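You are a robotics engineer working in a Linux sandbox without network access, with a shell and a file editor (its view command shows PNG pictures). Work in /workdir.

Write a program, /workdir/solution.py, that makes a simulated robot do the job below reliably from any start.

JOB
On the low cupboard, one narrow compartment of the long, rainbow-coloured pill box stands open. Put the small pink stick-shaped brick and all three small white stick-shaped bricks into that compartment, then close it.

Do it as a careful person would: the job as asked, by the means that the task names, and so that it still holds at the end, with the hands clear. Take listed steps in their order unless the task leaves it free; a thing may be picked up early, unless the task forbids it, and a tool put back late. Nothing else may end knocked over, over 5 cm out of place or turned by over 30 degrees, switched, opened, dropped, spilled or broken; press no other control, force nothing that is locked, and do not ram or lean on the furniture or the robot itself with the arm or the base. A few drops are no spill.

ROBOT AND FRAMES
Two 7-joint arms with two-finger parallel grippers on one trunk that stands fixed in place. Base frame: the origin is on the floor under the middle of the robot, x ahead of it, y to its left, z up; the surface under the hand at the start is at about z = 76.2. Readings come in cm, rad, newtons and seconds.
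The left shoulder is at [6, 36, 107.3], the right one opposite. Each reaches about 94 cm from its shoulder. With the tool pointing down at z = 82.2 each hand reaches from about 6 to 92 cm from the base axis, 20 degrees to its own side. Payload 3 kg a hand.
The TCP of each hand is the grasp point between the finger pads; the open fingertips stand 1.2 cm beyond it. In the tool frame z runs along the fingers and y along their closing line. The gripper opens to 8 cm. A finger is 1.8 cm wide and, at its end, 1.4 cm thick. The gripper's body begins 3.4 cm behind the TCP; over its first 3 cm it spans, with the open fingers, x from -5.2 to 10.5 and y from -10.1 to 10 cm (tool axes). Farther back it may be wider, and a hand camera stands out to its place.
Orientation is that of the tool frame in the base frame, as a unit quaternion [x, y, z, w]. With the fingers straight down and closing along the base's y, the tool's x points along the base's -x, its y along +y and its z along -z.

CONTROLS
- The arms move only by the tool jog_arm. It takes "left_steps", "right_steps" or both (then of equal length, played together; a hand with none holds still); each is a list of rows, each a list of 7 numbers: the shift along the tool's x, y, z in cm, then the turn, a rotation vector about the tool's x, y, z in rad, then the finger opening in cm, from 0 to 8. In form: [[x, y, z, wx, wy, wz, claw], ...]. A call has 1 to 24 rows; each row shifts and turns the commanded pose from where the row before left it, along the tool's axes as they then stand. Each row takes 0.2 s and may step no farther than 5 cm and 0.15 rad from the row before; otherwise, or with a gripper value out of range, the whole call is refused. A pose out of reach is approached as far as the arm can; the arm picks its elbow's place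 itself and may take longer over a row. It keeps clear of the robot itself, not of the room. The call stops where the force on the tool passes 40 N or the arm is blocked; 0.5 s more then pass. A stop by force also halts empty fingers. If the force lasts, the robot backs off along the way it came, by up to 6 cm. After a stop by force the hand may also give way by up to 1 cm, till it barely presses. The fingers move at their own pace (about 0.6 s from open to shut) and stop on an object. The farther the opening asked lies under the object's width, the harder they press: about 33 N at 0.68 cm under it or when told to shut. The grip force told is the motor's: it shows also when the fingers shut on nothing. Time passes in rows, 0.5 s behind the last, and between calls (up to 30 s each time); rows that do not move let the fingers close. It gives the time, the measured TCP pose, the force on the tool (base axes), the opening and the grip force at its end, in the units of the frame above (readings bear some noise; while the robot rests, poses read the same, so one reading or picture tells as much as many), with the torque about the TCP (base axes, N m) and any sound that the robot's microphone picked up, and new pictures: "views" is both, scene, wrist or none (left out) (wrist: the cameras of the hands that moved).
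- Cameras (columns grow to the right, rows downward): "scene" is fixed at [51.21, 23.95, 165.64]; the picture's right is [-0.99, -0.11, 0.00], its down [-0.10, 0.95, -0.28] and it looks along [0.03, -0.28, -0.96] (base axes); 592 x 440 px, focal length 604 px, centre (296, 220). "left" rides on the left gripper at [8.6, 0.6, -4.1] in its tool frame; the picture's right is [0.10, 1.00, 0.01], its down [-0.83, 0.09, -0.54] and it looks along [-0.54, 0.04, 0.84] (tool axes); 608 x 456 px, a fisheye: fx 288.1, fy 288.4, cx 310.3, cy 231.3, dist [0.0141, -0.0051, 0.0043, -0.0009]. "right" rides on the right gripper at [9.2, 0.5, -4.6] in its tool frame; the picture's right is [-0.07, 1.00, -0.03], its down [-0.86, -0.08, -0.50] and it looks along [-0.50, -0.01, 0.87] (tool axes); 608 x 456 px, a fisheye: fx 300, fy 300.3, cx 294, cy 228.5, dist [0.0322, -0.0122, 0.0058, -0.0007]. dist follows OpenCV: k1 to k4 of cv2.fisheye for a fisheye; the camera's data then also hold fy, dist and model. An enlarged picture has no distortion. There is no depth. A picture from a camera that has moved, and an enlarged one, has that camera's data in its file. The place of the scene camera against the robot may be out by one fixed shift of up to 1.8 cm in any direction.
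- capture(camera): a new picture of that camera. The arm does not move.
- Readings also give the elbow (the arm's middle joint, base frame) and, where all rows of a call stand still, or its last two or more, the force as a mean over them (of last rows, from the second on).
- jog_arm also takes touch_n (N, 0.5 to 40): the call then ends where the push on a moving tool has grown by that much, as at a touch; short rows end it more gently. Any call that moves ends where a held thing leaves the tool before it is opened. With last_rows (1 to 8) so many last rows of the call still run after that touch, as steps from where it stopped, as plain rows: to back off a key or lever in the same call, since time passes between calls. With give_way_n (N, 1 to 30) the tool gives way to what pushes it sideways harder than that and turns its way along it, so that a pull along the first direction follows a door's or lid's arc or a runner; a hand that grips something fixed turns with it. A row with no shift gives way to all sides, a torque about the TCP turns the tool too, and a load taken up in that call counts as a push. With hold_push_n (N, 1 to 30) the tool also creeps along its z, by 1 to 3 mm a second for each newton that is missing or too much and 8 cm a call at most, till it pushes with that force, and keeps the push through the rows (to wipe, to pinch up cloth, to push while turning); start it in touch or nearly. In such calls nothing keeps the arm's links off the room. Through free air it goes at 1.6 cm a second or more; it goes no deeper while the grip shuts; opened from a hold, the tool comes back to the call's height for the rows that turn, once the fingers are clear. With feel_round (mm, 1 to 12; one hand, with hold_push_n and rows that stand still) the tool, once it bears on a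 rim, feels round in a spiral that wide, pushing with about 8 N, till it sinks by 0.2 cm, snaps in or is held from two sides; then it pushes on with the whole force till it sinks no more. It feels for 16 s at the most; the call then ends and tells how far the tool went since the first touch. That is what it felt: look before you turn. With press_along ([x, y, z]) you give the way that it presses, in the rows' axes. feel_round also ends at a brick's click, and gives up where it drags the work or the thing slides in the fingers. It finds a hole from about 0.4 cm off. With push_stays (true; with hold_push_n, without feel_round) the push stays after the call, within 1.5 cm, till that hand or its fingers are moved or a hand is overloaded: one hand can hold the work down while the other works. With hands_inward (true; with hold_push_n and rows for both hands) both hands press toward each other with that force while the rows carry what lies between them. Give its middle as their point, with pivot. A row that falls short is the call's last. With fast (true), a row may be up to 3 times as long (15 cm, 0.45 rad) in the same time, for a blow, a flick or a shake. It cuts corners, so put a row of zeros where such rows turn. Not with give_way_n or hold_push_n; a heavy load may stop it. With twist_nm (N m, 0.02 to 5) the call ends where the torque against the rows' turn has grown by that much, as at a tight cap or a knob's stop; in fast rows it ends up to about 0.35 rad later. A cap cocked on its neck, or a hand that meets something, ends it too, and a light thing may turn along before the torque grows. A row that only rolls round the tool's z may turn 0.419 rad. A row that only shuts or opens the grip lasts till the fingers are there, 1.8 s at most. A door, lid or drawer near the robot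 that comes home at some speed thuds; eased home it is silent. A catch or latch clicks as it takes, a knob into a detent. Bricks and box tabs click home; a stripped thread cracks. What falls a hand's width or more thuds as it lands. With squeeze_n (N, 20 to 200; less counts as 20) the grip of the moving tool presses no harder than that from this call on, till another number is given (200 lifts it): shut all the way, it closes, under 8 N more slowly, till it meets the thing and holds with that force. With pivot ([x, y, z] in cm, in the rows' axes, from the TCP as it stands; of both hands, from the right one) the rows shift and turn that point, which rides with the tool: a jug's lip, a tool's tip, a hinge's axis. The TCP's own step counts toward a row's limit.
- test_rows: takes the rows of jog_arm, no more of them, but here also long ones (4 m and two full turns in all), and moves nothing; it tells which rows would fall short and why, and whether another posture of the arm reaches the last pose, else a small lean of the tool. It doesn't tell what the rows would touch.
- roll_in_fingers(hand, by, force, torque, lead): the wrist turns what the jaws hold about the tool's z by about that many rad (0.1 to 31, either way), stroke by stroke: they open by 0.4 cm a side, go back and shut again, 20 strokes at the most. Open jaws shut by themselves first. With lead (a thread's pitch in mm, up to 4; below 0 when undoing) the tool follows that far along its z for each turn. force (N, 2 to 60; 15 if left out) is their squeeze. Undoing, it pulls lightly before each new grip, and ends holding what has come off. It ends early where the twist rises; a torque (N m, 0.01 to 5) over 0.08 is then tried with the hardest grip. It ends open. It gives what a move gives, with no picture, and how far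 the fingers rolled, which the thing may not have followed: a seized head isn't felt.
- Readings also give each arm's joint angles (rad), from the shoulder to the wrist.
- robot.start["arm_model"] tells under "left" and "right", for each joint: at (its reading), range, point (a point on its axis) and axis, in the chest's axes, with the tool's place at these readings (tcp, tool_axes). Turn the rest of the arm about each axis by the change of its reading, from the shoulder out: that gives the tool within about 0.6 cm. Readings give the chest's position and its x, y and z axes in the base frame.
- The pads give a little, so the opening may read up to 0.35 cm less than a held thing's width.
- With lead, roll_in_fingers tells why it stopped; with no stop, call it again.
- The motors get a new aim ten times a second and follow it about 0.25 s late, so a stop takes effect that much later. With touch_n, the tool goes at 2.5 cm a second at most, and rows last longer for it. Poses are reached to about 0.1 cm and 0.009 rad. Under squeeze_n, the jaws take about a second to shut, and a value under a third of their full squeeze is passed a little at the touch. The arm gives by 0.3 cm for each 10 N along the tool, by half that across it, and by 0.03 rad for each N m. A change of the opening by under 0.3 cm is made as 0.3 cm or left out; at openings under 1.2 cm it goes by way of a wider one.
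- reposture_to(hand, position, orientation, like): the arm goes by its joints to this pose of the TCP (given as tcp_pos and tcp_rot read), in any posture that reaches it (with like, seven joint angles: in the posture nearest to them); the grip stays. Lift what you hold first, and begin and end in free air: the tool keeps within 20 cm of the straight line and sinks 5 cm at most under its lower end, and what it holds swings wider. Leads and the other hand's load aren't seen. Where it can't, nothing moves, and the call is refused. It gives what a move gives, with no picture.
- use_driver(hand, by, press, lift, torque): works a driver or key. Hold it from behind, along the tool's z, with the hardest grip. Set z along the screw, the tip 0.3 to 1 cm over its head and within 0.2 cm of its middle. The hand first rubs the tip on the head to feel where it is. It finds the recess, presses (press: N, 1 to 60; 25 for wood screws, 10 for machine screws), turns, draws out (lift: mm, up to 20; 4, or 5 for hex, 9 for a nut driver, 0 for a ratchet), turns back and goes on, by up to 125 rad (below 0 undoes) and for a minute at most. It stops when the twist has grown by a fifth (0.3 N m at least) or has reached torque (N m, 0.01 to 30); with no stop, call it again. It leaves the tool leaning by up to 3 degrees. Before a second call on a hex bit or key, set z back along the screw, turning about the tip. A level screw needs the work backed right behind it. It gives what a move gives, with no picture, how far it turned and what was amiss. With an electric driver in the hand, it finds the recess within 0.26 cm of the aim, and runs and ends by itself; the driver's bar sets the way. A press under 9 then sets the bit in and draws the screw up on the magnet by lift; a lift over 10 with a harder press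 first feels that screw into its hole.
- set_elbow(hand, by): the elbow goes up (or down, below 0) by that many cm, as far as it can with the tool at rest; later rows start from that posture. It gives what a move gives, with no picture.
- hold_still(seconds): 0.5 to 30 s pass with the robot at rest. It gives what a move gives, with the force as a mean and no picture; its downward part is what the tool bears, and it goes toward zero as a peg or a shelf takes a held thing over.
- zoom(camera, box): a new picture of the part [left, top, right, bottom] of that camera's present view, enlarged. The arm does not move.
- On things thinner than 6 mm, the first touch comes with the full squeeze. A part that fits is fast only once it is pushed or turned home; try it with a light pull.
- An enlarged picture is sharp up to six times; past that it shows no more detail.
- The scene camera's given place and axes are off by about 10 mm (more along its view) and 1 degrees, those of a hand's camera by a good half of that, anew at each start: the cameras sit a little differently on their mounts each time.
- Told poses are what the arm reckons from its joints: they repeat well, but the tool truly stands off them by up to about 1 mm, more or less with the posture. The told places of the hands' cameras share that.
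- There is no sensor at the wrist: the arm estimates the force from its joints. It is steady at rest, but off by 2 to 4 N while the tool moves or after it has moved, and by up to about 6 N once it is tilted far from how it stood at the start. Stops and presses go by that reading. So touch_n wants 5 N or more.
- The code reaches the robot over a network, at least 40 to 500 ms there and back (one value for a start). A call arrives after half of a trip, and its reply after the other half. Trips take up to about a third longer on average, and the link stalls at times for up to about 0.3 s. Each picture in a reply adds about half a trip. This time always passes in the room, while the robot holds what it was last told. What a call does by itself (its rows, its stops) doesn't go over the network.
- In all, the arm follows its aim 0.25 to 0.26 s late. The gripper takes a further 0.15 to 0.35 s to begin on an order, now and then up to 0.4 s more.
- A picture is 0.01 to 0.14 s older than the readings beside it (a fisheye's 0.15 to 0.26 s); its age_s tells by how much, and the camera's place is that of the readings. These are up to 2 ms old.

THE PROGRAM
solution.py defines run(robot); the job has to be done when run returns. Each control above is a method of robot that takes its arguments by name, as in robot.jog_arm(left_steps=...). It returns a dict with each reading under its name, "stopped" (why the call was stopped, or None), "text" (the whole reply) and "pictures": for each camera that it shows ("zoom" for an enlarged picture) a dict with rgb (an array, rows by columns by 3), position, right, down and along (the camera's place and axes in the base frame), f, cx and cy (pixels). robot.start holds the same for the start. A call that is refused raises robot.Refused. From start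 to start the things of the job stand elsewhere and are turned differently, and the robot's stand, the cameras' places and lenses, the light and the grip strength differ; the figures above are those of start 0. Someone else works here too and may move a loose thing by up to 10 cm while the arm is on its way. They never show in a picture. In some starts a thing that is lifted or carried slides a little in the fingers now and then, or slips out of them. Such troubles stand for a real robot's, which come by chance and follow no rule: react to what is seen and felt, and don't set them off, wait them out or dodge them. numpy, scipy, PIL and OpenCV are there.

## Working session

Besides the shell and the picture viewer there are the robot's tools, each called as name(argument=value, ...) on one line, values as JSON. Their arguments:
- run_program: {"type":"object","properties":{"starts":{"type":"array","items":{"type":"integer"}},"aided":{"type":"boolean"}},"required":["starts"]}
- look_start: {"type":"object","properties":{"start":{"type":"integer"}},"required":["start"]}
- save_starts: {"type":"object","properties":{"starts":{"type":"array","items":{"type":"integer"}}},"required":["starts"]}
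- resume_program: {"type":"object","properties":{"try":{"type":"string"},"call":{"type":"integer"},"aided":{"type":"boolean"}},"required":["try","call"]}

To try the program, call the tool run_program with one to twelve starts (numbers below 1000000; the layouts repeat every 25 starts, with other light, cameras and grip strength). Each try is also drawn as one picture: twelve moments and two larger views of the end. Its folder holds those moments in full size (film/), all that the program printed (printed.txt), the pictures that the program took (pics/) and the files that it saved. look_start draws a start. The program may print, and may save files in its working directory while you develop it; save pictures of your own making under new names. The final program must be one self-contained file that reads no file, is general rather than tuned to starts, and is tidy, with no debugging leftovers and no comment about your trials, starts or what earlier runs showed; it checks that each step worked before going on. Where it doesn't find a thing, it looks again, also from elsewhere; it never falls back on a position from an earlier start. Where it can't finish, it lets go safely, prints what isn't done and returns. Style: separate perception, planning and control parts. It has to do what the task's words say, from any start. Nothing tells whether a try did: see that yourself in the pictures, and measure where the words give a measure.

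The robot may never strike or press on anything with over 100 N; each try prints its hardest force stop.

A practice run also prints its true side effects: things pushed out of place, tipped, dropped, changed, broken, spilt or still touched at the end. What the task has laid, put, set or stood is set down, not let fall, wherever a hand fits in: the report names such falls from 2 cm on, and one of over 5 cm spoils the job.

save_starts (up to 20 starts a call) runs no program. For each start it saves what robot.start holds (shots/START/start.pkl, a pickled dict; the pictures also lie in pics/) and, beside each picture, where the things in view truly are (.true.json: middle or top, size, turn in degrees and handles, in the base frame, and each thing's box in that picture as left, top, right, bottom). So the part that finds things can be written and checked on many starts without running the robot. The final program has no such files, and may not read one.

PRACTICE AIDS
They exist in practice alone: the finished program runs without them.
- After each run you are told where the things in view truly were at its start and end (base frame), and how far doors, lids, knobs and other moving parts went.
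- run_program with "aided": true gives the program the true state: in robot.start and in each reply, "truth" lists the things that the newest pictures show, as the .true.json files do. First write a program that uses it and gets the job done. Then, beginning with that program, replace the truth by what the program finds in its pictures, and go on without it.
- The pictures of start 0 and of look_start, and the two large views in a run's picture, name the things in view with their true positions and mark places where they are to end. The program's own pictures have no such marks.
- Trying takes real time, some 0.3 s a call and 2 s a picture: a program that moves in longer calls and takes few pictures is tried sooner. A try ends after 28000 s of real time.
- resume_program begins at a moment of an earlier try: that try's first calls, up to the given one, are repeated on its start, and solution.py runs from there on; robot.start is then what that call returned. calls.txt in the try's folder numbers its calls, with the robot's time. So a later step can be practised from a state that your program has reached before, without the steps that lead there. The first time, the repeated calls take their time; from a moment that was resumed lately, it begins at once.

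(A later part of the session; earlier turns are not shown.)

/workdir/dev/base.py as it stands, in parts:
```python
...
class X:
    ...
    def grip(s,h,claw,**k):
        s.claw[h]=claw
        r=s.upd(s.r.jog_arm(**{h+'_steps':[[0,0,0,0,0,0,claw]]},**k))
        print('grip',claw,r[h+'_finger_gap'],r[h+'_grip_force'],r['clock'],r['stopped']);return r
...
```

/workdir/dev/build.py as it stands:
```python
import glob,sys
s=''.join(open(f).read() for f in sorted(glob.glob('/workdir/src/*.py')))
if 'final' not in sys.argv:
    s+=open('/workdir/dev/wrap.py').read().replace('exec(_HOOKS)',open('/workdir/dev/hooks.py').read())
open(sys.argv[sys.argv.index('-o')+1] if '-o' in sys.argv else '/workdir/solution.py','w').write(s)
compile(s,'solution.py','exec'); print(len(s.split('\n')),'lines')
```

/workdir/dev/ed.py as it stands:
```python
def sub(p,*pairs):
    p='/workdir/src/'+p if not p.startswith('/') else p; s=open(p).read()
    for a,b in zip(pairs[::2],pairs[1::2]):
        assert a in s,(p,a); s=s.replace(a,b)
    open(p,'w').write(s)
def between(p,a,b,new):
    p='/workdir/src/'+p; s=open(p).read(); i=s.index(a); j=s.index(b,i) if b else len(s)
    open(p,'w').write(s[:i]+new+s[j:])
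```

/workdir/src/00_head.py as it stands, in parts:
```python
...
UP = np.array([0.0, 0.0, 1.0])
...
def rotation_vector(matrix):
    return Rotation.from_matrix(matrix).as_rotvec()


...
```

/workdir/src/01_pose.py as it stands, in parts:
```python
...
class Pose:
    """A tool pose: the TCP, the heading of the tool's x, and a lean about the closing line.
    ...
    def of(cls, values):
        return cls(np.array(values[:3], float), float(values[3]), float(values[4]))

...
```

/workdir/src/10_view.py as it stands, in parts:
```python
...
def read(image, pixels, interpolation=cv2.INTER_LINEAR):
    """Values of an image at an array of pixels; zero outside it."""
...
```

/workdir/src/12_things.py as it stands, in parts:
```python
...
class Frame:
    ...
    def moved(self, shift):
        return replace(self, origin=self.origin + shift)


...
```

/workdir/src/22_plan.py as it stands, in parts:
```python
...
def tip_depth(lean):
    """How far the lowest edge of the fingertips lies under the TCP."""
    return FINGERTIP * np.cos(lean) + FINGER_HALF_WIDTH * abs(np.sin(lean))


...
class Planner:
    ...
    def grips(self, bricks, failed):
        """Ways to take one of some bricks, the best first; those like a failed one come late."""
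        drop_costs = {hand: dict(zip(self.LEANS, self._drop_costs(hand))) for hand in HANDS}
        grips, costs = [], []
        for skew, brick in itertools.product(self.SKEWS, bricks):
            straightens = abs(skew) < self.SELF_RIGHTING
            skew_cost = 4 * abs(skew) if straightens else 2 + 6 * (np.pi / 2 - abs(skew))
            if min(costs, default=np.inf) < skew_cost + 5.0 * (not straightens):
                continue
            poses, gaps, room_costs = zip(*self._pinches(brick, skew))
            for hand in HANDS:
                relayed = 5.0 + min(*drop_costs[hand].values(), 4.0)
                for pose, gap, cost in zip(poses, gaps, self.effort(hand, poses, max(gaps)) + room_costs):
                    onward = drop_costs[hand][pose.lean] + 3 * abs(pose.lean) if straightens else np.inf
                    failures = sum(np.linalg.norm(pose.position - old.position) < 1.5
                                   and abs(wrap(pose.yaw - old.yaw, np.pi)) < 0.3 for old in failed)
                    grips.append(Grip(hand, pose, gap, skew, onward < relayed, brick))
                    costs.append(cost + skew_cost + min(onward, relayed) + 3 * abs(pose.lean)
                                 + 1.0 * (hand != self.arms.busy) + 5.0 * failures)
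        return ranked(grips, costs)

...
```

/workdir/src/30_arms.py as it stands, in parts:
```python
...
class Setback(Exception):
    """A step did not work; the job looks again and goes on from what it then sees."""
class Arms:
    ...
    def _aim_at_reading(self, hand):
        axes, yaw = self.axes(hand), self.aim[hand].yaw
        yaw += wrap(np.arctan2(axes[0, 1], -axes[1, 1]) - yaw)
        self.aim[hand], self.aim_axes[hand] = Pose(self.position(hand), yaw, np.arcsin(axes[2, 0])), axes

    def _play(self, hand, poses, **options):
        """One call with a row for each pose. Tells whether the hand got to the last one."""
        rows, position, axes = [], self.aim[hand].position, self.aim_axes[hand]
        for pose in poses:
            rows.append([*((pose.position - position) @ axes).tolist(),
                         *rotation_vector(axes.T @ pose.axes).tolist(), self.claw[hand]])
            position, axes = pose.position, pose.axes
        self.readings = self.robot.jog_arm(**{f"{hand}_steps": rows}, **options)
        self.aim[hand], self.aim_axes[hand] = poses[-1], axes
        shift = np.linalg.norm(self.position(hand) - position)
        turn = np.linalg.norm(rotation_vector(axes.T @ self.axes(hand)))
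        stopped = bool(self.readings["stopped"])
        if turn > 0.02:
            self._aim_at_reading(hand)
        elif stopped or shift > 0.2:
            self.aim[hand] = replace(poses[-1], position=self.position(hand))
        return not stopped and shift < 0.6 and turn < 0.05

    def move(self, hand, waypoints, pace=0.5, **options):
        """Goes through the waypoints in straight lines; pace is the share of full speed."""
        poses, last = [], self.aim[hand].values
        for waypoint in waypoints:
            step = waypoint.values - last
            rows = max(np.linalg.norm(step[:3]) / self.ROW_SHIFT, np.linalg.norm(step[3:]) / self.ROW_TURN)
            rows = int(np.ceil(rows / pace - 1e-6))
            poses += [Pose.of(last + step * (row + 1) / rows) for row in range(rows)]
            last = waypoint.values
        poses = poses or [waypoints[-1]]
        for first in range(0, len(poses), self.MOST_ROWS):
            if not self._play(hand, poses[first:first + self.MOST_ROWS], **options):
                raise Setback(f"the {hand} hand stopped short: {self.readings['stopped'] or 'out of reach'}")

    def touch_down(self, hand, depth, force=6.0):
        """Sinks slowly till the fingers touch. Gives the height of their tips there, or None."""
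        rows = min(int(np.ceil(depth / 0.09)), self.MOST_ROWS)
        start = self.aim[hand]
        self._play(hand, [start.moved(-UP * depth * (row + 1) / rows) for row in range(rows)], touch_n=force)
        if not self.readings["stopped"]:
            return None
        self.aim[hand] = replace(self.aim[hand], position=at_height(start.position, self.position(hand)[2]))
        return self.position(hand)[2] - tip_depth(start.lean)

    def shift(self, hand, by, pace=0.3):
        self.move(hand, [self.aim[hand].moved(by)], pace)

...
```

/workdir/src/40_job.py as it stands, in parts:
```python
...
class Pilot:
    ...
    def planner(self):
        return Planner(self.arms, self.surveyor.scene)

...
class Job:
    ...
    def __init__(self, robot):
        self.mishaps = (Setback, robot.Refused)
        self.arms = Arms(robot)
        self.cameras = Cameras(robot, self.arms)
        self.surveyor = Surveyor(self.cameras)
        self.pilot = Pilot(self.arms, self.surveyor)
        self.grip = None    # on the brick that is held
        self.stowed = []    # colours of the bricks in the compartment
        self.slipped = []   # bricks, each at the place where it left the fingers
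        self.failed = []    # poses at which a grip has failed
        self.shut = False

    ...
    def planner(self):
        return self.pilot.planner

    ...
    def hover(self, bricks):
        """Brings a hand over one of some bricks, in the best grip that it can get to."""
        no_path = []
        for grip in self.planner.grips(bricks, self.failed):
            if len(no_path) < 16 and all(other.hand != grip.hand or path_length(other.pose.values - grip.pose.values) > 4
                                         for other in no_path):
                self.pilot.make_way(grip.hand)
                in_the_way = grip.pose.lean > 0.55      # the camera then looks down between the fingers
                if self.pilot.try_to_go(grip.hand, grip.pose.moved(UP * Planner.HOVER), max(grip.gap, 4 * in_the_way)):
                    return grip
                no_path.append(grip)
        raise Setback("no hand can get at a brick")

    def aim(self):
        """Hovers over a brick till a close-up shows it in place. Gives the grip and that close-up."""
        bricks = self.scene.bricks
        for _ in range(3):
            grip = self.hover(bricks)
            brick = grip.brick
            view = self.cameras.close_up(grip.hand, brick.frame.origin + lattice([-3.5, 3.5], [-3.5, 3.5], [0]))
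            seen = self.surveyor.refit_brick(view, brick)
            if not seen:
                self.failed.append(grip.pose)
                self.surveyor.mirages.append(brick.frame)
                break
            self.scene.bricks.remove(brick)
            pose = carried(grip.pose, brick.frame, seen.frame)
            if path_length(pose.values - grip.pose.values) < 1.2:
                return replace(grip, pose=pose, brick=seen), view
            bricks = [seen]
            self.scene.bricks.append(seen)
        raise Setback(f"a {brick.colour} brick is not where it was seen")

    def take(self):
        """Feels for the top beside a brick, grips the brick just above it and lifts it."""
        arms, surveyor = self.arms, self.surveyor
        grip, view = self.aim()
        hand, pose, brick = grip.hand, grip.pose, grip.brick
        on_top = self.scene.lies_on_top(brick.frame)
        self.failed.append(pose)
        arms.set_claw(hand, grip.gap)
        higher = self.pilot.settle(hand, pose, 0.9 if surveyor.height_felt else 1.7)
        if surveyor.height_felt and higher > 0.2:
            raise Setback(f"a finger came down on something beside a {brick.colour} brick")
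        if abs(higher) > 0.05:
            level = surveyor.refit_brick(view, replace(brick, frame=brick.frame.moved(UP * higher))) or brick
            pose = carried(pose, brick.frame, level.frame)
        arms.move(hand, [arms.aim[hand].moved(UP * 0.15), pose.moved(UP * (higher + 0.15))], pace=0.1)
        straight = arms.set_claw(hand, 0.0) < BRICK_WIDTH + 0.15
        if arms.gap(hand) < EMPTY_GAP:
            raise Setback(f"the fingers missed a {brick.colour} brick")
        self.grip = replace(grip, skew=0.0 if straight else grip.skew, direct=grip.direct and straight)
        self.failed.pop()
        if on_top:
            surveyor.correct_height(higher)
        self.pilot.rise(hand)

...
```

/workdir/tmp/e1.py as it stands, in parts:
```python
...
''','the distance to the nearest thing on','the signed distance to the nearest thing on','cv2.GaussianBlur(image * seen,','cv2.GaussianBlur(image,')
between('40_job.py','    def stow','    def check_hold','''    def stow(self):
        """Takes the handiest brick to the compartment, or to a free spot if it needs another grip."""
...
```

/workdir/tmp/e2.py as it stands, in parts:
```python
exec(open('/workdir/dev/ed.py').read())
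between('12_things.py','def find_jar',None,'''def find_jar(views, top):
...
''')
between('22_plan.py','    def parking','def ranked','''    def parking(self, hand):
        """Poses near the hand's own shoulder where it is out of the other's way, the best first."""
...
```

View /workdir/tmp/a.png

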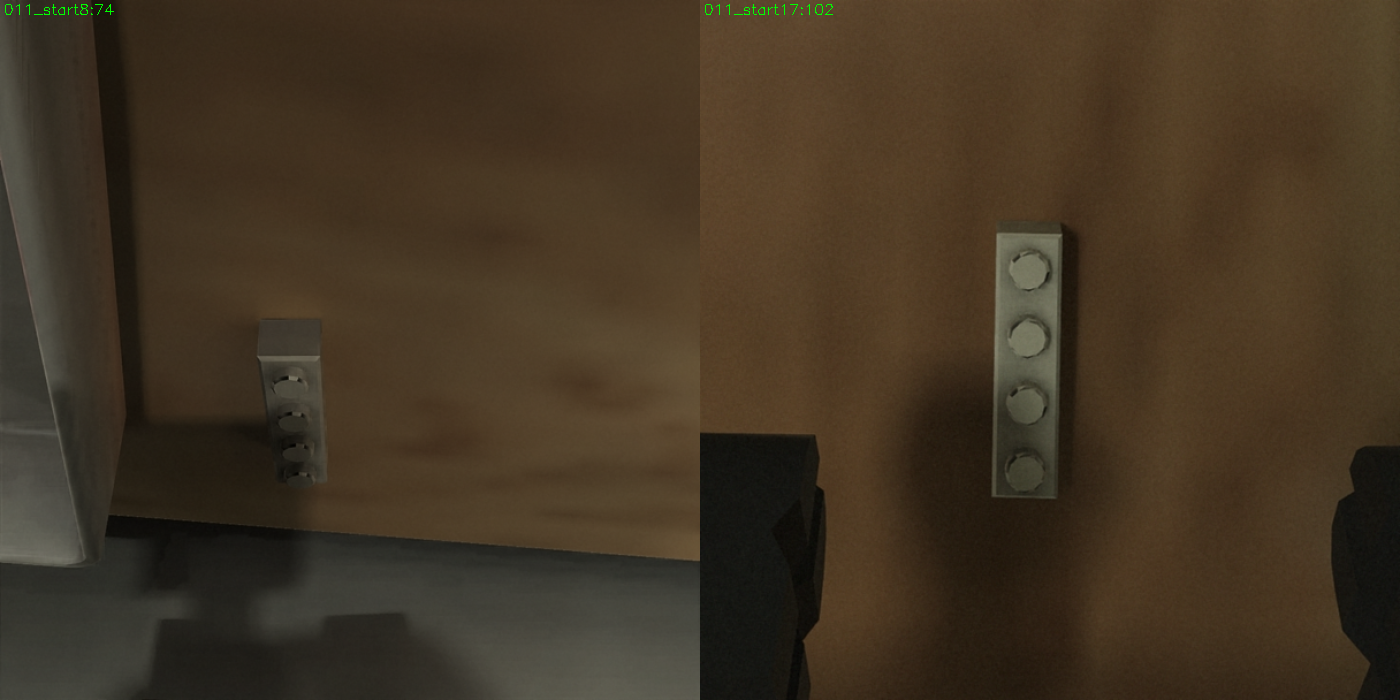

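```bash
cd /workdir; python - <<'E'
exec(open('dev/ed.py').read())
between('30_arms.py','    def _play(self','    def shift(','''    def _play(self, hand, poses, **options):
        """Runs a row for each pose, in as many calls as that takes. Tells whether none was stopped."""
        for first in range(0, len(poses), self.MOST_ROWS):
            rows, position, axes = [], self.aim[hand].position, self.aim_axes[hand]
            for pose in poses[first:first + self.MOST_ROWS]:
                rows.append([*((pose.position - position) @ axes).tolist(),
                             *rotation_vector(axes.T @ pose.axes).tolist(), self.claw[hand]])
                position, axes = pose.position, pose.axes
            self.readings = self.robot.jog_arm(**{f"{hand}_steps": rows}, **options)
            self.aim[hand], self.aim_axes[hand] = pose, axes
            stopped, (shift, turn) = self.readings["stopped"] or "", self._off(hand, pose)
            if turn > 0.02 or "measured" in stopped:
                self._aim_at_reading(hand)
            elif stopped or shift > 0.2:
                self.aim[hand] = replace(pose, position=self.position(hand))
            if stopped or shift > 1.5 or turn > 0.04:
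                return False
        return True

    def _off(self, hand, pose):
        """How far a hand is shifted and turned from a pose."""
        return (np.linalg.norm(self.position(hand) - pose.position),
                np.linalg.norm(rotation_vector(pose.axes.T @ self.axes(hand))))

    def move(self, hand, waypoints, pace=0.5, **options):
        """Goes through the waypoints in straight lines; pace is the share of full speed."""
        poses, last = [], self.aim[hand].values
        for waypoint in waypoints:
            step = waypoint.values - last
            rows = max(np.linalg.norm(step[:3]) / self.ROW_SHIFT, np.linalg.norm(step[3:]) / self.ROW_TURN)
            rows = int(np.ceil(rows / pace - 1e-6))
            poses += [Pose.of(last + step * (row + 1) / rows) for row in range(rows)]
            last = waypoint.values
        if not self._play(hand, poses or waypoints[-1:], **options):
            raise Setback(f"the {hand} hand stopped short: {self.readings['stopped'] or 'out of reach'}")
        if self._off(hand, waypoints[-1])[0] > 0.3:
            self._play(hand, waypoints[-1:], **options)

    def touch_down(self, hand, depth, force=6.0):
        """Sinks slowly till the fingers touch. Gives the height of their tips there, or None."""
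        start = self.aim[hand]
        if self._play(hand, [start.moved(-UP * sunk) for sunk in np.arange(0.06, depth, 0.06)], touch_n=force):
            return None
        return self.position(hand)[2] - tip_depth(start.lean)

''')
sub('22_plan.py','+ 5.0 * failures','+ 8.0 * failures')
E
grep -n "def _play" -B3 -A3 src/30_arms.py | head -5
```

```text
43-        yaw += wrap(np.arctan2(axes[0, 1], -axes[1, 1]) - yaw)
44-        self.aim[hand], self.aim_axes[hand] = Pose(self.position(hand), yaw, np.arcsin(axes[2, 0])), axes
45-
46:    def _play(self, hand, poses, **options):
47-        """Runs a row for each pose, in as many calls as that takes. Tells whether none was stopped."""
```

```bash
cd /workdir; python - <<'E'
exec(open('dev/ed.py').read())
sub('40_job.py','''        self.failed = []    # poses at which a grip has failed
''','''        self.tried = []     # poses of the grips that were begun and have not taken a brick
''','self.planner.grips(bricks, self.failed)','self.planner.grips(bricks, self.tried)',
'''                in_the_way = grip''','''                self.tried.append(grip.pose)
                in_the_way = grip''',
'''                no_path.append(grip)
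''','''                self.tried.pop()
                no_path.append(grip)
''','                self.failed.append(grip.pose)\n','',
'''            bricks = [seen]
''','''            self.tried.pop()
            bricks = [seen]
''','        self.failed.append(pose)\n','','self.failed.pop()','self.tried.pop()')
E
export OMP_NUM_THREADS=1; (python dev/kin.py 0 2 > tmp/k0.txt & python dev/kin.py 2 4 > tmp/k1.txt; wait); head -12 tmp/k0.txt; cat tmp/k?.txt | grep -v "hi4.*s *$"; python dev/build.py
```

```text
0 0 OK  r0/0 r0/0 r14/0 r-21/-20 cl1.1 hi4 ed4 7s  
0 1 OK  l0/0 l0/0 u r0/0 u u l28/-70R u l0/0 cl1.2 hi4 ed8 10s  
0 2 OK  l0/0 u l0/0 l0/10 u r-14/0 u u u cl1.1 hi4 ed3 5s  
0 5 OK  r0/0 r0/0 r0/0 r0/0 cl1.2 hi4 ed2 4s  
0 7 OK  r0/0 r0/10 r0/0 r0/-30 u cl1.2 hi4 ed5 6s  
0 8 OK  l0/0 l0/0 l0/0 l-21/0 u u cl1.2 hi4 ed4 6s  
0 9 OK  l0/0 u l0/0 l0/30 r-28/-30 u u cl1.0 hi21 ed3 10s  
0 11 OK  r0/0 r0/0 r0/0 r-21/-20 u cl1.1 hi4 ed6 7s  
0 13 OK  r0/10 r0/0 r0/0 r0/0 u cl1.2 hi4 ed7 6s  
0 14 OK  r0/0 r0/0 r0/0 r0/0 cl1.3 hi4 ed8 4s  
0 17 OK  r-7/0 r14/0 u u u r21/0 r35/0 cl0.9 hi4 ed8 12s  
0 19 OK  r0/0 r0/0 r0/0 r0/0 cl1.2 hi4 ed5 6s  
0 9 OK  l0/0 u l0/0 l0/30 r-28/-30 u u cl1.0 hi21 ed3 10s  
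1 1 BAD l0/0 l0/0 u r-21/-30 u u cl1.5 hi4 ed9 10s 6  no hand can get at a brick 
4 7 OK  r0/0 r-8/0 l0/0 l8/20 cl0.4 hi4 ed8 8s 8  the right hand stopped short: out of reach. dir/src/40_job.py", line 65, in make_way     self.go(other, self.planner.parking(other))     ~~~~~~~^^^^^^^^^^^^^^^^^^^^^^^^^^^^^^^^^^^^   File "/workdir/src/40_job.py", line 59, in go     raise Setback(f"there is no clear path for the {hand} hand") Setback: there is no clear path for the left hand 
4 13 OK  r0/0 r0/0 r0/0 r-8/-30 cl0.5 hi4 ed6 6s 1  the right hand stopped short: out of reach. 
5 0 OK  l0/0 l8/0 l48/-10 l0/90R l0/0 cl0.4 hi21 ed3 11s  
5 1 BAD l0/0 l0/0 r24/80R r0/0 cl1.5 hi4 ed5 10s 7  no hand can get at a brick. 
5 17 BAD r0/0 r0/0 r-16/20 cl1.0 hi4 ed9 5s 6  there is no clear path for the right hand.  pose in poses], keep_low=True)]                  ~~~~~~~^^^^^^^^^^^^^^^^^^^^^^^^^^^^^^^^^^^^^^^^^^^^^^^^^^^^^^^^^^^^^^^^^^^^^^^^^^^^^^   File "/workdir/src/40_job.py", line 59, in go     raise Setback(f"there is no clear path for the {hand} hand") Setback: there is no clear path for the right hand 
6 0 BAD r0/0 r0/0 l0/0 cl1.5 hi4 ed7 8s 7  no hand can get at a brick. 
6 2 OK  l0/0 l0/0 l-16/0 r0/80R r0/0 cl0.4 hi4 ed4 7s 1  the left hand stopped short: out of reach. 
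6 9 OK  l0/0 l0/0 l0/90R l0/0 r-16/-30 cl0.4 hi21 ed4 7s  
6 17 OK  r0/0 r32/0 r32/-30 l-8/0R r0/0 cl0.4 hi4 ed3 23s 2  the right hand stopped short: out of reach. 
1865 lines
```

run_program(starts=[0,3,4,6,10,12,15,16,18], aided=true)

```text
start 0: the program ran to its end; ended at 291 s after 170 calls; force stops 0; side effects: none; picture: runs/012_start0/film.png
truly, at the start (base frame, cm): four-stud brick middle [66.4, -11.5, 76.4], turned -98.0 degrees; parts box top [57.6, 9.8, 76.3], turned -70.0 degrees; four-stud brick middle [42.7, 20.3, 76.4], turned -117.0 degrees; four-stud brick middle [75.5, 3.1, 76.4], turned 163.0 degrees; four-stud brick middle [47.7, 13.1, 76.4], turned 96.0 degrees; flip middle [60.8, 11.0, 80.2], turned to 125.0 degrees (shut 0.0, open 125.0); lid middle [51.5, -16.9, 92.9], turned -130.0 degrees; glass storage jar middle [51.5, -16.9, 84.3], turned -130.0 degrees; kitchen scale middle [49.0, 42.0, 77.0], turned -92.0 degrees; kitchen scale tare button middle [40.2, 36.7, 78.1], slid to -0.0 (shut 0.0, open 0.2); square brick middle [65.5, 40.0, 76.8], turned 86.0 degrees; wide brick middle [66.0, 36.2, 76.8], turned 109.0 degrees; wide brick middle [65.0, 43.8, 76.8], turned 88.0 degrees; flip middle [54.8, 17.1, 78.6], turned to -0.0 degrees (shut 0.0, open 125.0); square brick middle [67.8, 40.0, 76.8], turned 84.0 degrees; three-stud brick middle [68.5, 36.5, 76.8], turned 82.0 degrees
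truly, at the end (base frame, cm): four-stud brick middle [57.1, 10.2, 77.4], turned 35.0 degrees; parts box top [57.6, 9.8, 76.3], turned -70.0 degrees; four-stud brick middle [57.4, 10.5, 76.8], turned -161.0 degrees; four-stud brick middle [57.6, 9.0, 77.6], turned 20.0 degrees; four-stud brick middle [57.7, 9.3, 76.8], turned 20.0 degrees; flip middle [57.5, 9.8, 78.6], turned to -0.0 degrees (shut 0.0, open 125.0); lid middle [51.5, -16.9, 92.9], turned -130.0 degrees
truly, parts that move: flip turns from 0 (shut) to 125 (open) degrees: 125 at the start, 125 to 125 on the way, 125 at the end; kitchen scale tare button slides from 0 (shut) to 2 (open) mm: -0 at the start, -0 to -0 on the way, -0 at the end; flip turns from 0 (shut) to 125 (open) degrees: -0 at the start, -0 to -0 on the way, -0 at the end; flip turns from 0 (shut) to 125 (open) degrees: -0 at the start, -0 to -0 on the way, -0 at the end; flip turns from 0 (shut) to 125 (open) degrees: -0 at the start, -0 to -0 on the way, -0 at the end; flip turns from 0 (shut) to 125 (open) degrees: -0 at the start, -0 to -0 on the way, -0 at the end; flip turns from 0 (shut) to 125 (open) degrees: -0 at the start, -0 to -0 on the way, -0 at the end; flip turns from 0 (shut) to 125 (open) degrees: -0 at the start, -0 to -0 on the way, -0 at the end
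Looking again: a white brick is not where it was seen
Looking again: a finger came down on something beside a pink brick
The four bricks are in the compartment and its lid is shut.

start 3: the program ran to its end; ended at 203 s after 120 calls; force stops 0; side effects: none; picture: runs/012_start3/film.png
truly, at the start (base frame, cm): four-stud brick middle [77.6, 6.2, 75.8], turned 6.0 degrees; parts box top [62.2, 0.0, 75.7], turned 168.0 degrees; four-stud brick middle [64.7, 9.9, 75.8], turned 86.0 degrees; four-stud brick middle [54.4, -11.7, 75.8], turned -146.0 degrees; four-stud brick middle [60.9, 6.4, 75.8], turned 93.0 degrees; flip middle [61.5, -3.3, 79.6], turned to 125.0 degrees (shut 0.0, open 125.0); lid middle [67.0, -23.9, 92.2], turned -42.0 degrees; kitchen scale tare button middle [52.8, 24.1, 77.4], slid to -0.0 (shut 0.0, open 0.2); kitchen scale middle [61.7, 29.0, 76.4], turned -93.0 degrees; glass storage jar middle [67.0, -23.9, 83.7], turned -42.0 degrees; flip middle [54.6, 1.8, 77.9], turned to -0.0 degrees (shut 0.0, open 125.0); flip middle [57.2, 1.2, 77.9], turned to -0.0 degrees (shut 0.0, open 125.0); flip middle [59.7, 0.7, 77.9], turned to -0.0 degrees (shut 0.0, open 125.0); flip middle [64.8, -0.4, 77.9], turned to -0.0 degrees (shut 0.0, open 125.0); pill box middle [62.2, 0.0, 76.6], turned 168.0 degrees; closed brick ring middle [77.2, 15.1, 75.8], turned -46.0 degrees
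truly, at the end (base frame, cm): four-stud brick middle [62.6, -0.2, 77.4], turned 75.0 degrees; parts box top [62.3, 0.1, 75.7], turned 168.0 degrees; four-stud brick middle [63.1, -0.2, 76.8], turned 76.0 degrees; four-stud brick middle [61.5, 0.3, 76.3], turned 77.0 degrees; flip middle [62.3, 0.2, 77.9], turned to -0.0 degrees (shut 0.0, open 125.0)
truly, parts that move: flip turns from 0 (shut) to 125 (open) degrees: 125 at the start, -0 to 125 on the way, -0 at the end; kitchen scale tare button slides from 0 (shut) to 2 (open) mm: -0 at the start, -0 to -0 on the way, -0 at the end; flip turns from 0 (shut) to 125 (open) degrees: -0 at the start, -0 to -0 on the way, -0 at the end; flip turns from 0 (shut) to 125 (open) degrees: -0 at the start, -0 to -0 on the way, -0 at the end; flip turns from 0 (shut) to 125 (open) degrees: -0 at the start, -0 to -0 on the way, -0 at the end; flip turns from 0 (shut) to 125 (open) degrees: -0 at the start, -0 to -0 on the way, -0 at the end; flip turns from 0 (shut) to 125 (open) degrees: -0 at the start, -0 to -0 on the way, -0 at the end; flip turns from 0 (shut) to 125 (open) degrees: -0 at the start, -0 to -0 on the way, -0 at the end
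The four bricks are in the compartment and its lid is shut.

start 4: the program ran to its end; ended at 257 s after 141 calls; force stops 0; side effects: none; picture: runs/012_start4/film.png
truly, at the start (base frame, cm): four-stud brick middle [48.5, -10.8, 76.7], turned -162.0 degrees; parts box top [67.9, -2.9, 76.6], turned -136.0 degrees; four-stud brick middle [70.3, 19.2, 76.7], turned -103.0 degrees; four-stud brick middle [55.6, -23.3, 76.7], turned -2.0 degrees; four-stud brick middle [65.1, 9.5, 76.7], turned 47.0 degrees; flip middle [70.3, -5.3, 80.5], turned to 125.0 degrees (shut 0.0, open 125.0); lid middle [35.7, -15.9, 93.1], turned -168.0 degrees; kitchen scale tare button middle [76.4, 28.7, 78.3], slid to -0.0 (shut 0.0, open 0.2); flip middle [73.5, 2.6, 78.8], turned to -0.0 degrees (shut 0.0, open 125.0); flip middle [71.6, 0.8, 78.8], turned to -0.0 degrees (shut 0.0, open 125.0); flip middle [69.7, -1.0, 78.8], turned to -0.0 degrees (shut 0.0, open 125.0); square brick middle [63.2, -22.8, 77.1], turned 41.0 degrees; glass storage jar middle [35.7, -15.9, 84.6], turned -168.0 degrees; three-stud brick middle [65.2, -24.9, 77.1], turned 37.0 degrees; flip middle [62.2, -8.2, 78.8], turned to -0.0 degrees (shut 0.0, open 125.0); flip middle [66.0, -4.6, 78.8], turned to -0.0 degrees (shut 0.0, open 125.0)
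truly, at the end (base frame, cm): four-stud brick middle [68.5, -2.8, 77.8], turned -45.0 degrees; parts box top [67.9, -2.8, 76.6], turned -136.0 degrees; four-stud brick middle [68.5, -2.3, 77.1], turned -47.0 degrees; four-stud brick middle [68.1, -3.0, 77.2], turned -46.0 degrees; four-stud brick middle [67.3, -3.5, 77.2], turned 135.0 degrees; flip middle [67.9, -2.8, 78.8], turned to -0.0 degrees (shut 0.0, open 125.0); lid middle [35.7, -15.9, 93.1], turned -168.0 degrees
truly, parts that move: flip turns from 0 (shut) to 125 (open) degrees: 125 at the start, -0 to 125 on the way, -0 at the end; kitchen scale tare button slides from 0 (shut) to 2 (open) mm: -0 at the start, -0 to -0 on the way, -0 at the end; flip turns from 0 (shut) to 125 (open) degrees: -0 at the start, -0 to -0 on the way, -0 at the end; flip turns from 0 (shut) to 125 (open) degrees: -0 at the start, -0 to -0 on the way, -0 at the end; flip turns from 0 (shut) to 125 (open) degrees: -0 at the start, -0 to -0 on the way, -0 at the end; flip turns from 0 (shut) to 125 (open) degrees: -0 at the start, -0 to -0 on the way, -0 at the end; flip turns from 0 (shut) to 125 (open) degrees: -0 at the start, -0 to -0 on the way, -0 at the end; flip turns from 0 (shut) to 125 (open) degrees: -0 at the start, -0 to -0 on the way, -0 at the end
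Looking again: the fingers missed a white brick
The four bricks are in the compartment and its lid is shut.

start 6: the program ran to its end; ended at 233 s after 125 calls; force stops 0; side effects: none; picture: runs/012_start6/film.png
truly, at the start (base frame, cm): four-stud brick middle [41.8, -2.6, 75.5], turned -166.0 degrees; parts box top [74.4, 2.3, 75.3], turned 31.0 degrees; four-stud brick middle [66.1, 4.9, 75.5], turned 34.0 degrees; four-stud brick middle [61.4, -1.4, 75.5], turned 67.0 degrees; four-stud brick middle [66.5, 10.4, 75.5], turned 45.0 degrees; flip middle [72.6, 5.2, 79.3], turned to 125.0 degrees (shut 0.0, open 125.0); lid middle [45.0, -19.0, 91.9], turned -150.0 degrees; glass storage jar middle [45.0, -19.0, 83.4], turned -150.0 degrees; square brick middle [63.3, -21.8, 75.9], turned 39.0 degrees; three-stud brick middle [65.1, -24.0, 75.9], turned 34.0 degrees; six-stud brick middle [66.8, -25.6, 75.9], turned 50.0 degrees; sorting tray middle [67.2, -21.7, 76.3], turned 45.0 degrees; four-stud brick middle [67.6, -17.9, 75.9], turned 41.0 degrees; six-stud brick middle [69.3, -19.5, 75.9], turned 48.0 degrees; four-stud brick middle [71.2, -21.5, 75.9], turned 52.0 degrees; kitchen scale tare button middle [81.7, 31.8, 77.1], slid to -0.0 (shut 0.0, open 0.2)
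truly, at the end (base frame, cm): four-stud brick middle [73.9, 2.2, 76.5], turned -59.0 degrees; parts box top [74.5, 2.2, 75.3], turned 31.0 degrees; four-stud brick middle [75.1, 2.8, 76.6], turned 121.0 degrees; flip middle [74.5, 2.1, 77.6], turned to -0.0 degrees (shut 0.0, open 125.0); lid middle [45.0, -19.0, 91.9], turned -150.0 degrees
truly, parts that move: flip turns from 0 (shut) to 125 (open) degrees: 125 at the start, -0 to 125 on the way, -0 at the end; kitchen scale tare button slides from 0 (shut) to 2 (open) mm: -0 at the start, -0 to -0 on the way, -0 at the end; flip turns from 0 (shut) to 125 (open) degrees: 125 at the start, 125 to 125 on the way, 125 at the end; flip turns from 0 (shut) to 125 (open) degrees: -0 at the start, -0 to -0 on the way, -0 at the end; flip turns from 0 (shut) to 125 (open) degrees: -0 at the start, -0 to -0 on the way, -0 at the end; flip turns from 0 (shut) to 125 (open) degrees: -0 at the start, -0 to -0 on the way, -0 at the end; flip turns from 0 (shut) to 125 (open) degrees: -0 at the start, -0 to -0 on the way, -0 at the end; flip turns from 0 (shut) to 125 (open) degrees: -0 at the start, -0 to -0 on the way, -0 at the end
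The four bricks are in the compartment and its lid is shut.

start 10: the program ran to its end; ended at 271 s after 138 calls; force stops 0; side effects: none; picture: runs/012_start10/film.png
truly, at the start (base frame, cm): four-stud brick middle [68.0, -26.0, 77.2], turned -40.0 degrees; parts box top [56.5, 8.0, 77.0], turned 58.0 degrees; four-stud brick middle [65.6, 24.9, 77.2], turned 149.0 degrees; four-stud brick middle [39.6, -20.1, 77.2], turned -76.0 degrees; four-stud brick middle [46.8, 9.6, 77.2], turned 92.0 degrees; flip middle [53.6, 9.8, 81.0], turned to 125.0 degrees (shut 0.0, open 125.0); flip middle [60.7, 14.5, 79.3], turned to -0.0 degrees (shut 0.0, open 125.0); flip middle [59.3, 12.3, 79.3], turned to -0.0 degrees (shut 0.0, open 125.0); flip middle [57.9, 10.1, 79.3], turned to -0.0 degrees (shut 0.0, open 125.0); wide brick middle [66.3, 31.6, 77.6], turned 106.0 degrees; three-stud brick middle [68.9, 31.8, 77.6], turned 78.0 degrees; square brick middle [66.1, 35.5, 77.6], turned 82.0 degrees; closed brick ring middle [70.1, 17.9, 77.2], turned -116.0 degrees; square brick middle [68.4, 35.3, 77.6], turned 81.0 degrees; wide brick middle [71.2, 31.9, 77.6], turned 99.0 degrees; sorting tray middle [68.6, 35.5, 78.0], turned 92.0 degrees
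truly, at the end (base frame, cm): four-stud brick middle [57.1, 8.1, 78.2], turned -28.0 degrees; parts box top [56.6, 7.9, 77.0], turned 58.0 degrees; four-stud brick middle [56.8, 8.5, 77.6], turned -32.0 degrees; four-stud brick middle [56.2, 7.6, 78.2], turned -47.0 degrees; flip middle [56.6, 7.8, 79.3], turned to -0.0 degrees (shut 0.0, open 125.0); lid middle [53.2, -25.6, 93.6], turned -105.0 degrees
truly, parts that move: flip turns from 0 (shut) to 125 (open) degrees: 125 at the start, 125 to 125 on the way, 125 at the end; flip turns from 0 (shut) to 125 (open) degrees: -0 at the start, -0 to -0 on the way, -0 at the end; flip turns from 0 (shut) to 125 (open) degrees: -0 at the start, -0 to -0 on the way, -0 at the end; flip turns from 0 (shut) to 125 (open) degrees: -0 at the start, -0 to -0 on the way, -0 at the end; flip turns from 0 (shut) to 125 (open) degrees: -0 at the start, -0 to -0 on the way, -0 at the end; flip turns from 0 (shut) to 125 (open) degrees: -0 at the start, -0 to -0 on the way, -0 at the end; flip turns from 0 (shut) to 125 (open) degrees: -0 at the start, -0 to -0 on the way, -0 at the end; flip turns from 0 (shut) to 125 (open) degrees: -0 at the start, -0 to -0 on the way, -0 at the end
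Looking again: no hand can get at a brick
The four bricks are in the compartment and its lid is shut.

start 12: the program ran to its end; ended at 343 s after 193 calls; force stops 0; side effects: none; picture: runs/012_start12/film.png
truly, at the start (base frame, cm): four-stud brick middle [72.2, 18.3, 75.8], turned -151.0 degrees; parts box top [61.3, 14.4, 75.6], turned -88.0 degrees; four-stud brick middle [56.5, 18.4, 75.8], turned -106.0 degrees; four-stud brick middle [70.5, -16.9, 75.8], turned -115.0 degrees; four-stud brick middle [49.2, 17.0, 75.8], turned 91.0 degrees; flip middle [64.7, 14.5, 79.6], turned to 125.0 degrees (shut 0.0, open 125.0); lid middle [45.6, -17.5, 92.2], turned -90.0 degrees; glass storage jar middle [45.6, -17.5, 83.7], turned -90.0 degrees; kitchen scale tare button middle [43.7, 40.1, 77.4], slid to -0.0 (shut 0.0, open 0.2); kitchen scale middle [51.9, 46.2, 76.4], turned -86.0 degrees; flip middle [60.9, 22.2, 77.9], turned to -0.0 degrees (shut 0.0, open 125.0); flip middle [61.0, 19.6, 77.9], turned to -0.0 degrees (shut 0.0, open 125.0); flip middle [61.1, 17.0, 77.9], turned to -0.0 degrees (shut 0.0, open 125.0); pill box middle [61.3, 14.4, 76.6], turned -88.0 degrees; flip middle [61.3, 11.8, 77.9], turned to -0.0 degrees (shut 0.0, open 125.0); flip middle [61.4, 6.6, 77.9], turned to -0.0 degrees (shut 0.0, open 125.0)
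truly, at the end (base frame, cm): four-stud brick middle [61.6, 15.3, 76.8], turned -179.0 degrees; parts box top [61.3, 14.4, 75.6], turned -88.0 degrees; four-stud brick middle [61.5, 14.4, 76.7], turned -179.0 degrees; four-stud brick middle [61.5, 13.9, 76.2], turned -178.0 degrees; four-stud brick middle [61.6, 15.1, 76.2], turned 1.0 degrees; flip middle [61.3, 14.4, 77.9], turned to -0.0 degrees (shut 0.0, open 125.0); lid middle [45.6, -17.5, 92.2], turned -90.0 degrees
truly, parts that move: flip turns from 0 (shut) to 125 (open) degrees: 125 at the start, 125 to 125 on the way, 125 at the end; kitchen scale tare button slides from 0 (shut) to 2 (open) mm: -0 at the start, -0 to -0 on the way, -0 at the end; flip turns from 0 (shut) to 125 (open) degrees: -0 at the start, -0 to -0 on the way, -0 at the end; flip turns from 0 (shut) to 125 (open) degrees: -0 at the start, -0 to -0 on the way, -0 at the end; flip turns from 0 (shut) to 125 (open) degrees: -0 at the start, -0 to -0 on the way, -0 at the end; flip turns from 0 (shut) to 125 (open) degrees: -0 at the start, -0 to -0 on the way, -0 at the end; flip turns from 0 (shut) to 125 (open) degrees: -0 at the start, -0 to -0 on the way, -0 at the end; flip turns from 0 (shut) to 125 (open) degrees: -0 at the start, -0 to -0 on the way, -0 at the end
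Looking again: a white brick is not where it was seen
Looking again: the right hand stopped short: stopped in row 5 (right hand): the force on the tool changed by as much as was asked; the commanded pose now lies on the row's line, as far along as the tool got
Looking again: the left hand stopped short: stopped in row 4 (left hand): the force on the tool changed by as much as was asked; the commanded pose now lies on the row's line, as far along as the tool got
The four bricks are in the compartment and its lid is shut.

start 15: the program ran to its end; ended at 468 s after 250 calls; force stops 0; side effects: none; picture: runs/012_start15/film.png
truly, at the start (base frame, cm): four-stud brick middle [55.8, 12.0, 75.5], turned 95.0 degrees; parts box top [68.7, 3.7, 75.4], turned 166.0 degrees; four-stud brick middle [78.2, -14.5, 75.5], turned -100.0 degrees; four-stud brick middle [77.1, -9.4, 75.5], turned -27.0 degrees; four-stud brick middle [57.3, -0.8, 75.5], turned 136.0 degrees; flip middle [67.9, 0.4, 79.3], turned to 125.0 degrees (shut 0.0, open 125.0); kitchen scale middle [41.2, 19.3, 76.1], turned -46.0 degrees; square brick middle [53.2, 31.2, 75.9], turned 126.0 degrees; wide brick middle [56.1, 28.6, 75.9], turned 150.0 degrees; wide brick middle [50.4, 33.8, 75.9], turned 129.0 degrees; square brick middle [55.1, 32.8, 75.9], turned 124.0 degrees; sorting tray middle [55.1, 33.0, 76.3], turned 136.0 degrees; three-stud brick middle [57.9, 30.5, 75.9], turned 122.0 degrees; wide brick middle [52.4, 35.6, 75.9], turned 140.0 degrees; kitchen scale tare button middle [38.8, 9.4, 77.1], slid to -0.0 (shut 0.0, open 0.2); square brick middle [56.7, 34.8, 75.9], turned 123.0 degrees
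truly, at the end (base frame, cm): four-stud brick middle [68.3, 3.9, 76.6], turned 77.0 degrees; parts box top [68.8, 3.8, 75.4], turned 166.0 degrees; four-stud brick middle [69.3, 3.8, 76.6], turned -109.0 degrees; four-stud brick middle [68.1, 4.0, 76.0], turned 68.0 degrees; four-stud brick middle [69.0, 3.6, 76.0], turned 87.0 degrees; flip middle [68.8, 3.8, 77.6], turned to -0.0 degrees (shut 0.0, open 125.0)
truly, parts that move: flip turns from 0 (shut) to 125 (open) degrees: 125 at the start, -0 to 125 on the way, -0 at the end; kitchen scale tare button slides from 0 (shut) to 2 (open) mm: -0 at the start, -0 to -0 on the way, -0 at the end; flip turns from 0 (shut) to 125 (open) degrees: 125 at the start, -0 to 125 on the way, -0 at the end; flip turns from 0 (shut) to 125 (open) degrees: -0 at the start, -0 to -0 on the way, -0 at the end; flip turns from 0 (shut) to 125 (open) degrees: -0 at the start, -0 to -0 on the way, -0 at the end; flip turns from 0 (shut) to 125 (open) degrees: -0 at the start, -0 to -0 on the way, -0 at the end; flip turns from 0 (shut) to 125 (open) degrees: -0 at the start, -0 to -0 on the way, -0 at the end; flip turns from 0 (shut) to 125 (open) degrees: -0 at the start, -0 to -0 on the way, -0 at the end
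Looking again: the pill box is never seen twice in the same place
Looking again: the pill box is never seen twice in the same place
Looking again: a pink brick is not where it was seen
The four bricks are in the compartment and its lid is shut.

start 16: the program ran to its end; ended at 311 s after 157 calls; force stops 0; side effects: none; picture: runs/012_start16/film.png
truly, at the start (base frame, cm): four-stud brick middle [62.5, -9.2, 75.9], turned -167.0 degrees; parts box top [72.9, 5.5, 75.8], turned -47.0 degrees; four-stud brick middle [55.6, 5.4, 75.9], turned 28.0 degrees; four-stud brick middle [78.0, -8.9, 75.9], turned 161.0 degrees; four-stud brick middle [63.4, -3.8, 75.9], turned 134.0 degrees; flip middle [75.4, 7.9, 79.7], turned to 125.0 degrees (shut 0.0, open 125.0); wide brick middle [63.5, 25.6, 76.3], turned 147.0 degrees; square brick middle [60.8, 28.3, 76.3], turned 124.0 degrees; three-stud brick middle [65.3, 27.4, 76.3], turned 120.0 degrees; square brick middle [62.6, 29.8, 76.3], turned 122.0 degrees; sorting tray middle [62.7, 30.0, 76.7], turned 134.0 degrees; wide brick middle [58.1, 31.0, 76.3], turned 126.0 degrees; wide brick middle [67.0, 29.0, 76.3], turned 140.0 degrees; wide brick middle [60.1, 32.7, 76.3], turned 138.0 degrees; square brick middle [64.4, 31.7, 76.3], turned 120.0 degrees; four-stud brick middle [61.9, 34.5, 76.3], turned 133.0 degrees
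truly, at the end (base frame, cm): four-stud brick middle [72.6, 6.0, 76.3], turned -137.0 degrees; parts box top [72.9, 5.5, 75.8], turned -47.0 degrees; four-stud brick middle [73.4, 5.2, 76.9], turned 41.0 degrees; four-stud brick middle [72.7, 6.1, 76.9], turned -137.0 degrees; four-stud brick middle [73.4, 5.3, 76.3], turned -142.0 degrees; flip middle [72.9, 5.4, 78.0], turned to -0.0 degrees (shut 0.0, open 125.0)
truly, parts that move: flip turns from 0 (shut) to 125 (open) degrees: 125 at the start, -0 to 125 on the way, -0 at the end; flip turns from 0 (shut) to 125 (open) degrees: 125 at the start, 125 to 125 on the way, 125 at the end; flip turns from 0 (shut) to 125 (open) degrees: -0 at the start, -0 to -0 on the way, -0 at the end; kitchen scale tare button slides from 0 (shut) to 2 (open) mm: -0 at the start, -0 to -0 on the way, -0 at the end; flip turns from 0 (shut) to 125 (open) degrees: -0 at the start, -0 to -0 on the way, -0 at the end; flip turns from 0 (shut) to 125 (open) degrees: -0 at the start, -0 to -0 on the way, -0 at the end; flip turns from 0 (shut) to 125 (open) degrees: -0 at the start, -0 to -0 on the way, -0 at the end; flip turns from 0 (shut) to 125 (open) degrees: -0 at the start, -0 to -0 on the way, -0 at the end
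Looking again: a white brick is not where it was seen
The four bricks are in the compartment and its lid is shut.

start 18: the program ran to its end; ended at 216 s after 120 calls; force stops 0; side effects: none; picture: runs/012_start18/film.png
truly, at the start (base frame, cm): four-stud brick middle [60.5, -17.2, 75.3], turned -21.0 degrees; parts box top [70.7, -10.5, 75.2], turned 141.0 degrees; four-stud brick middle [51.5, 11.0, 75.3], turned -118.0 degrees; four-stud brick middle [67.4, 4.9, 75.3], turned 160.0 degrees; four-stud brick middle [57.6, -2.8, 75.3], turned 129.0 degrees; flip middle [68.5, -13.2, 79.1], turned to 125.0 degrees (shut 0.0, open 125.0); kitchen scale middle [40.6, 21.7, 75.9], turned -55.0 degrees; kitchen scale tare button middle [36.6, 12.3, 76.9], slid to -0.0 (shut 0.0, open 0.2); wide brick middle [59.9, 26.5, 75.7], turned 143.0 degrees; square brick middle [57.4, 29.4, 75.7], turned 119.0 degrees; lid middle [85.3, -32.5, 91.7], turned -35.0 degrees; wide brick middle [54.9, 32.3, 75.7], turned 122.0 degrees; three-stud brick middle [61.9, 28.1, 75.7], turned 115.0 degrees; square brick middle [59.4, 30.7, 75.7], turned 118.0 degrees; sorting tray middle [59.4, 31.0, 76.1], turned 129.0 degrees; wide brick middle [57.1, 33.9, 75.7], turned 133.0 degrees
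truly, at the end (base frame, cm): four-stud brick middle [71.2, -10.9, 75.7], turned 51.0 degrees; parts box top [70.7, -10.5, 75.2], turned 141.0 degrees; four-stud brick middle [70.4, -9.9, 76.4], turned -129.0 degrees; four-stud brick middle [70.3, -10.5, 75.8], turned -124.0 degrees; four-stud brick middle [71.2, -10.9, 76.3], turned -130.0 degrees; flip middle [70.8, -10.4, 77.4], turned to -0.0 degrees (shut 0.0, open 125.0)
truly, parts that move: flip turns from 0 (shut) to 125 (open) degrees: 125 at the start, -0 to 125 on the way, -0 at the end; kitchen scale tare button slides from 0 (shut) to 2 (open) mm: -0 at the start, -0 to -0 on the way, -0 at the end; flip turns from 0 (shut) to 125 (open) degrees: 125 at the start, 125 to 125 on the way, 125 at the end; flip turns from 0 (shut) to 125 (open) degrees: -0 at the start, -0 to -0 on the way, -0 at the end; flip turns from 0 (shut) to 125 (open) degrees: -0 at the start, -0 to -0 on the way, -0 at the end; flip turns from 0 (shut) to 125 (open) degrees: -0 at the start, -0 to -0 on the way, -0 at the end; flip turns from 0 (shut) to 125 (open) degrees: -0 at the start, -0 to -0 on the way, -0 at the end; flip turns from 0 (shut) to 125 (open) degrees: -0 at the start, -0 to -0 on the way, -0 at the end
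The four bricks are in the compartment and its lid is shut.
```

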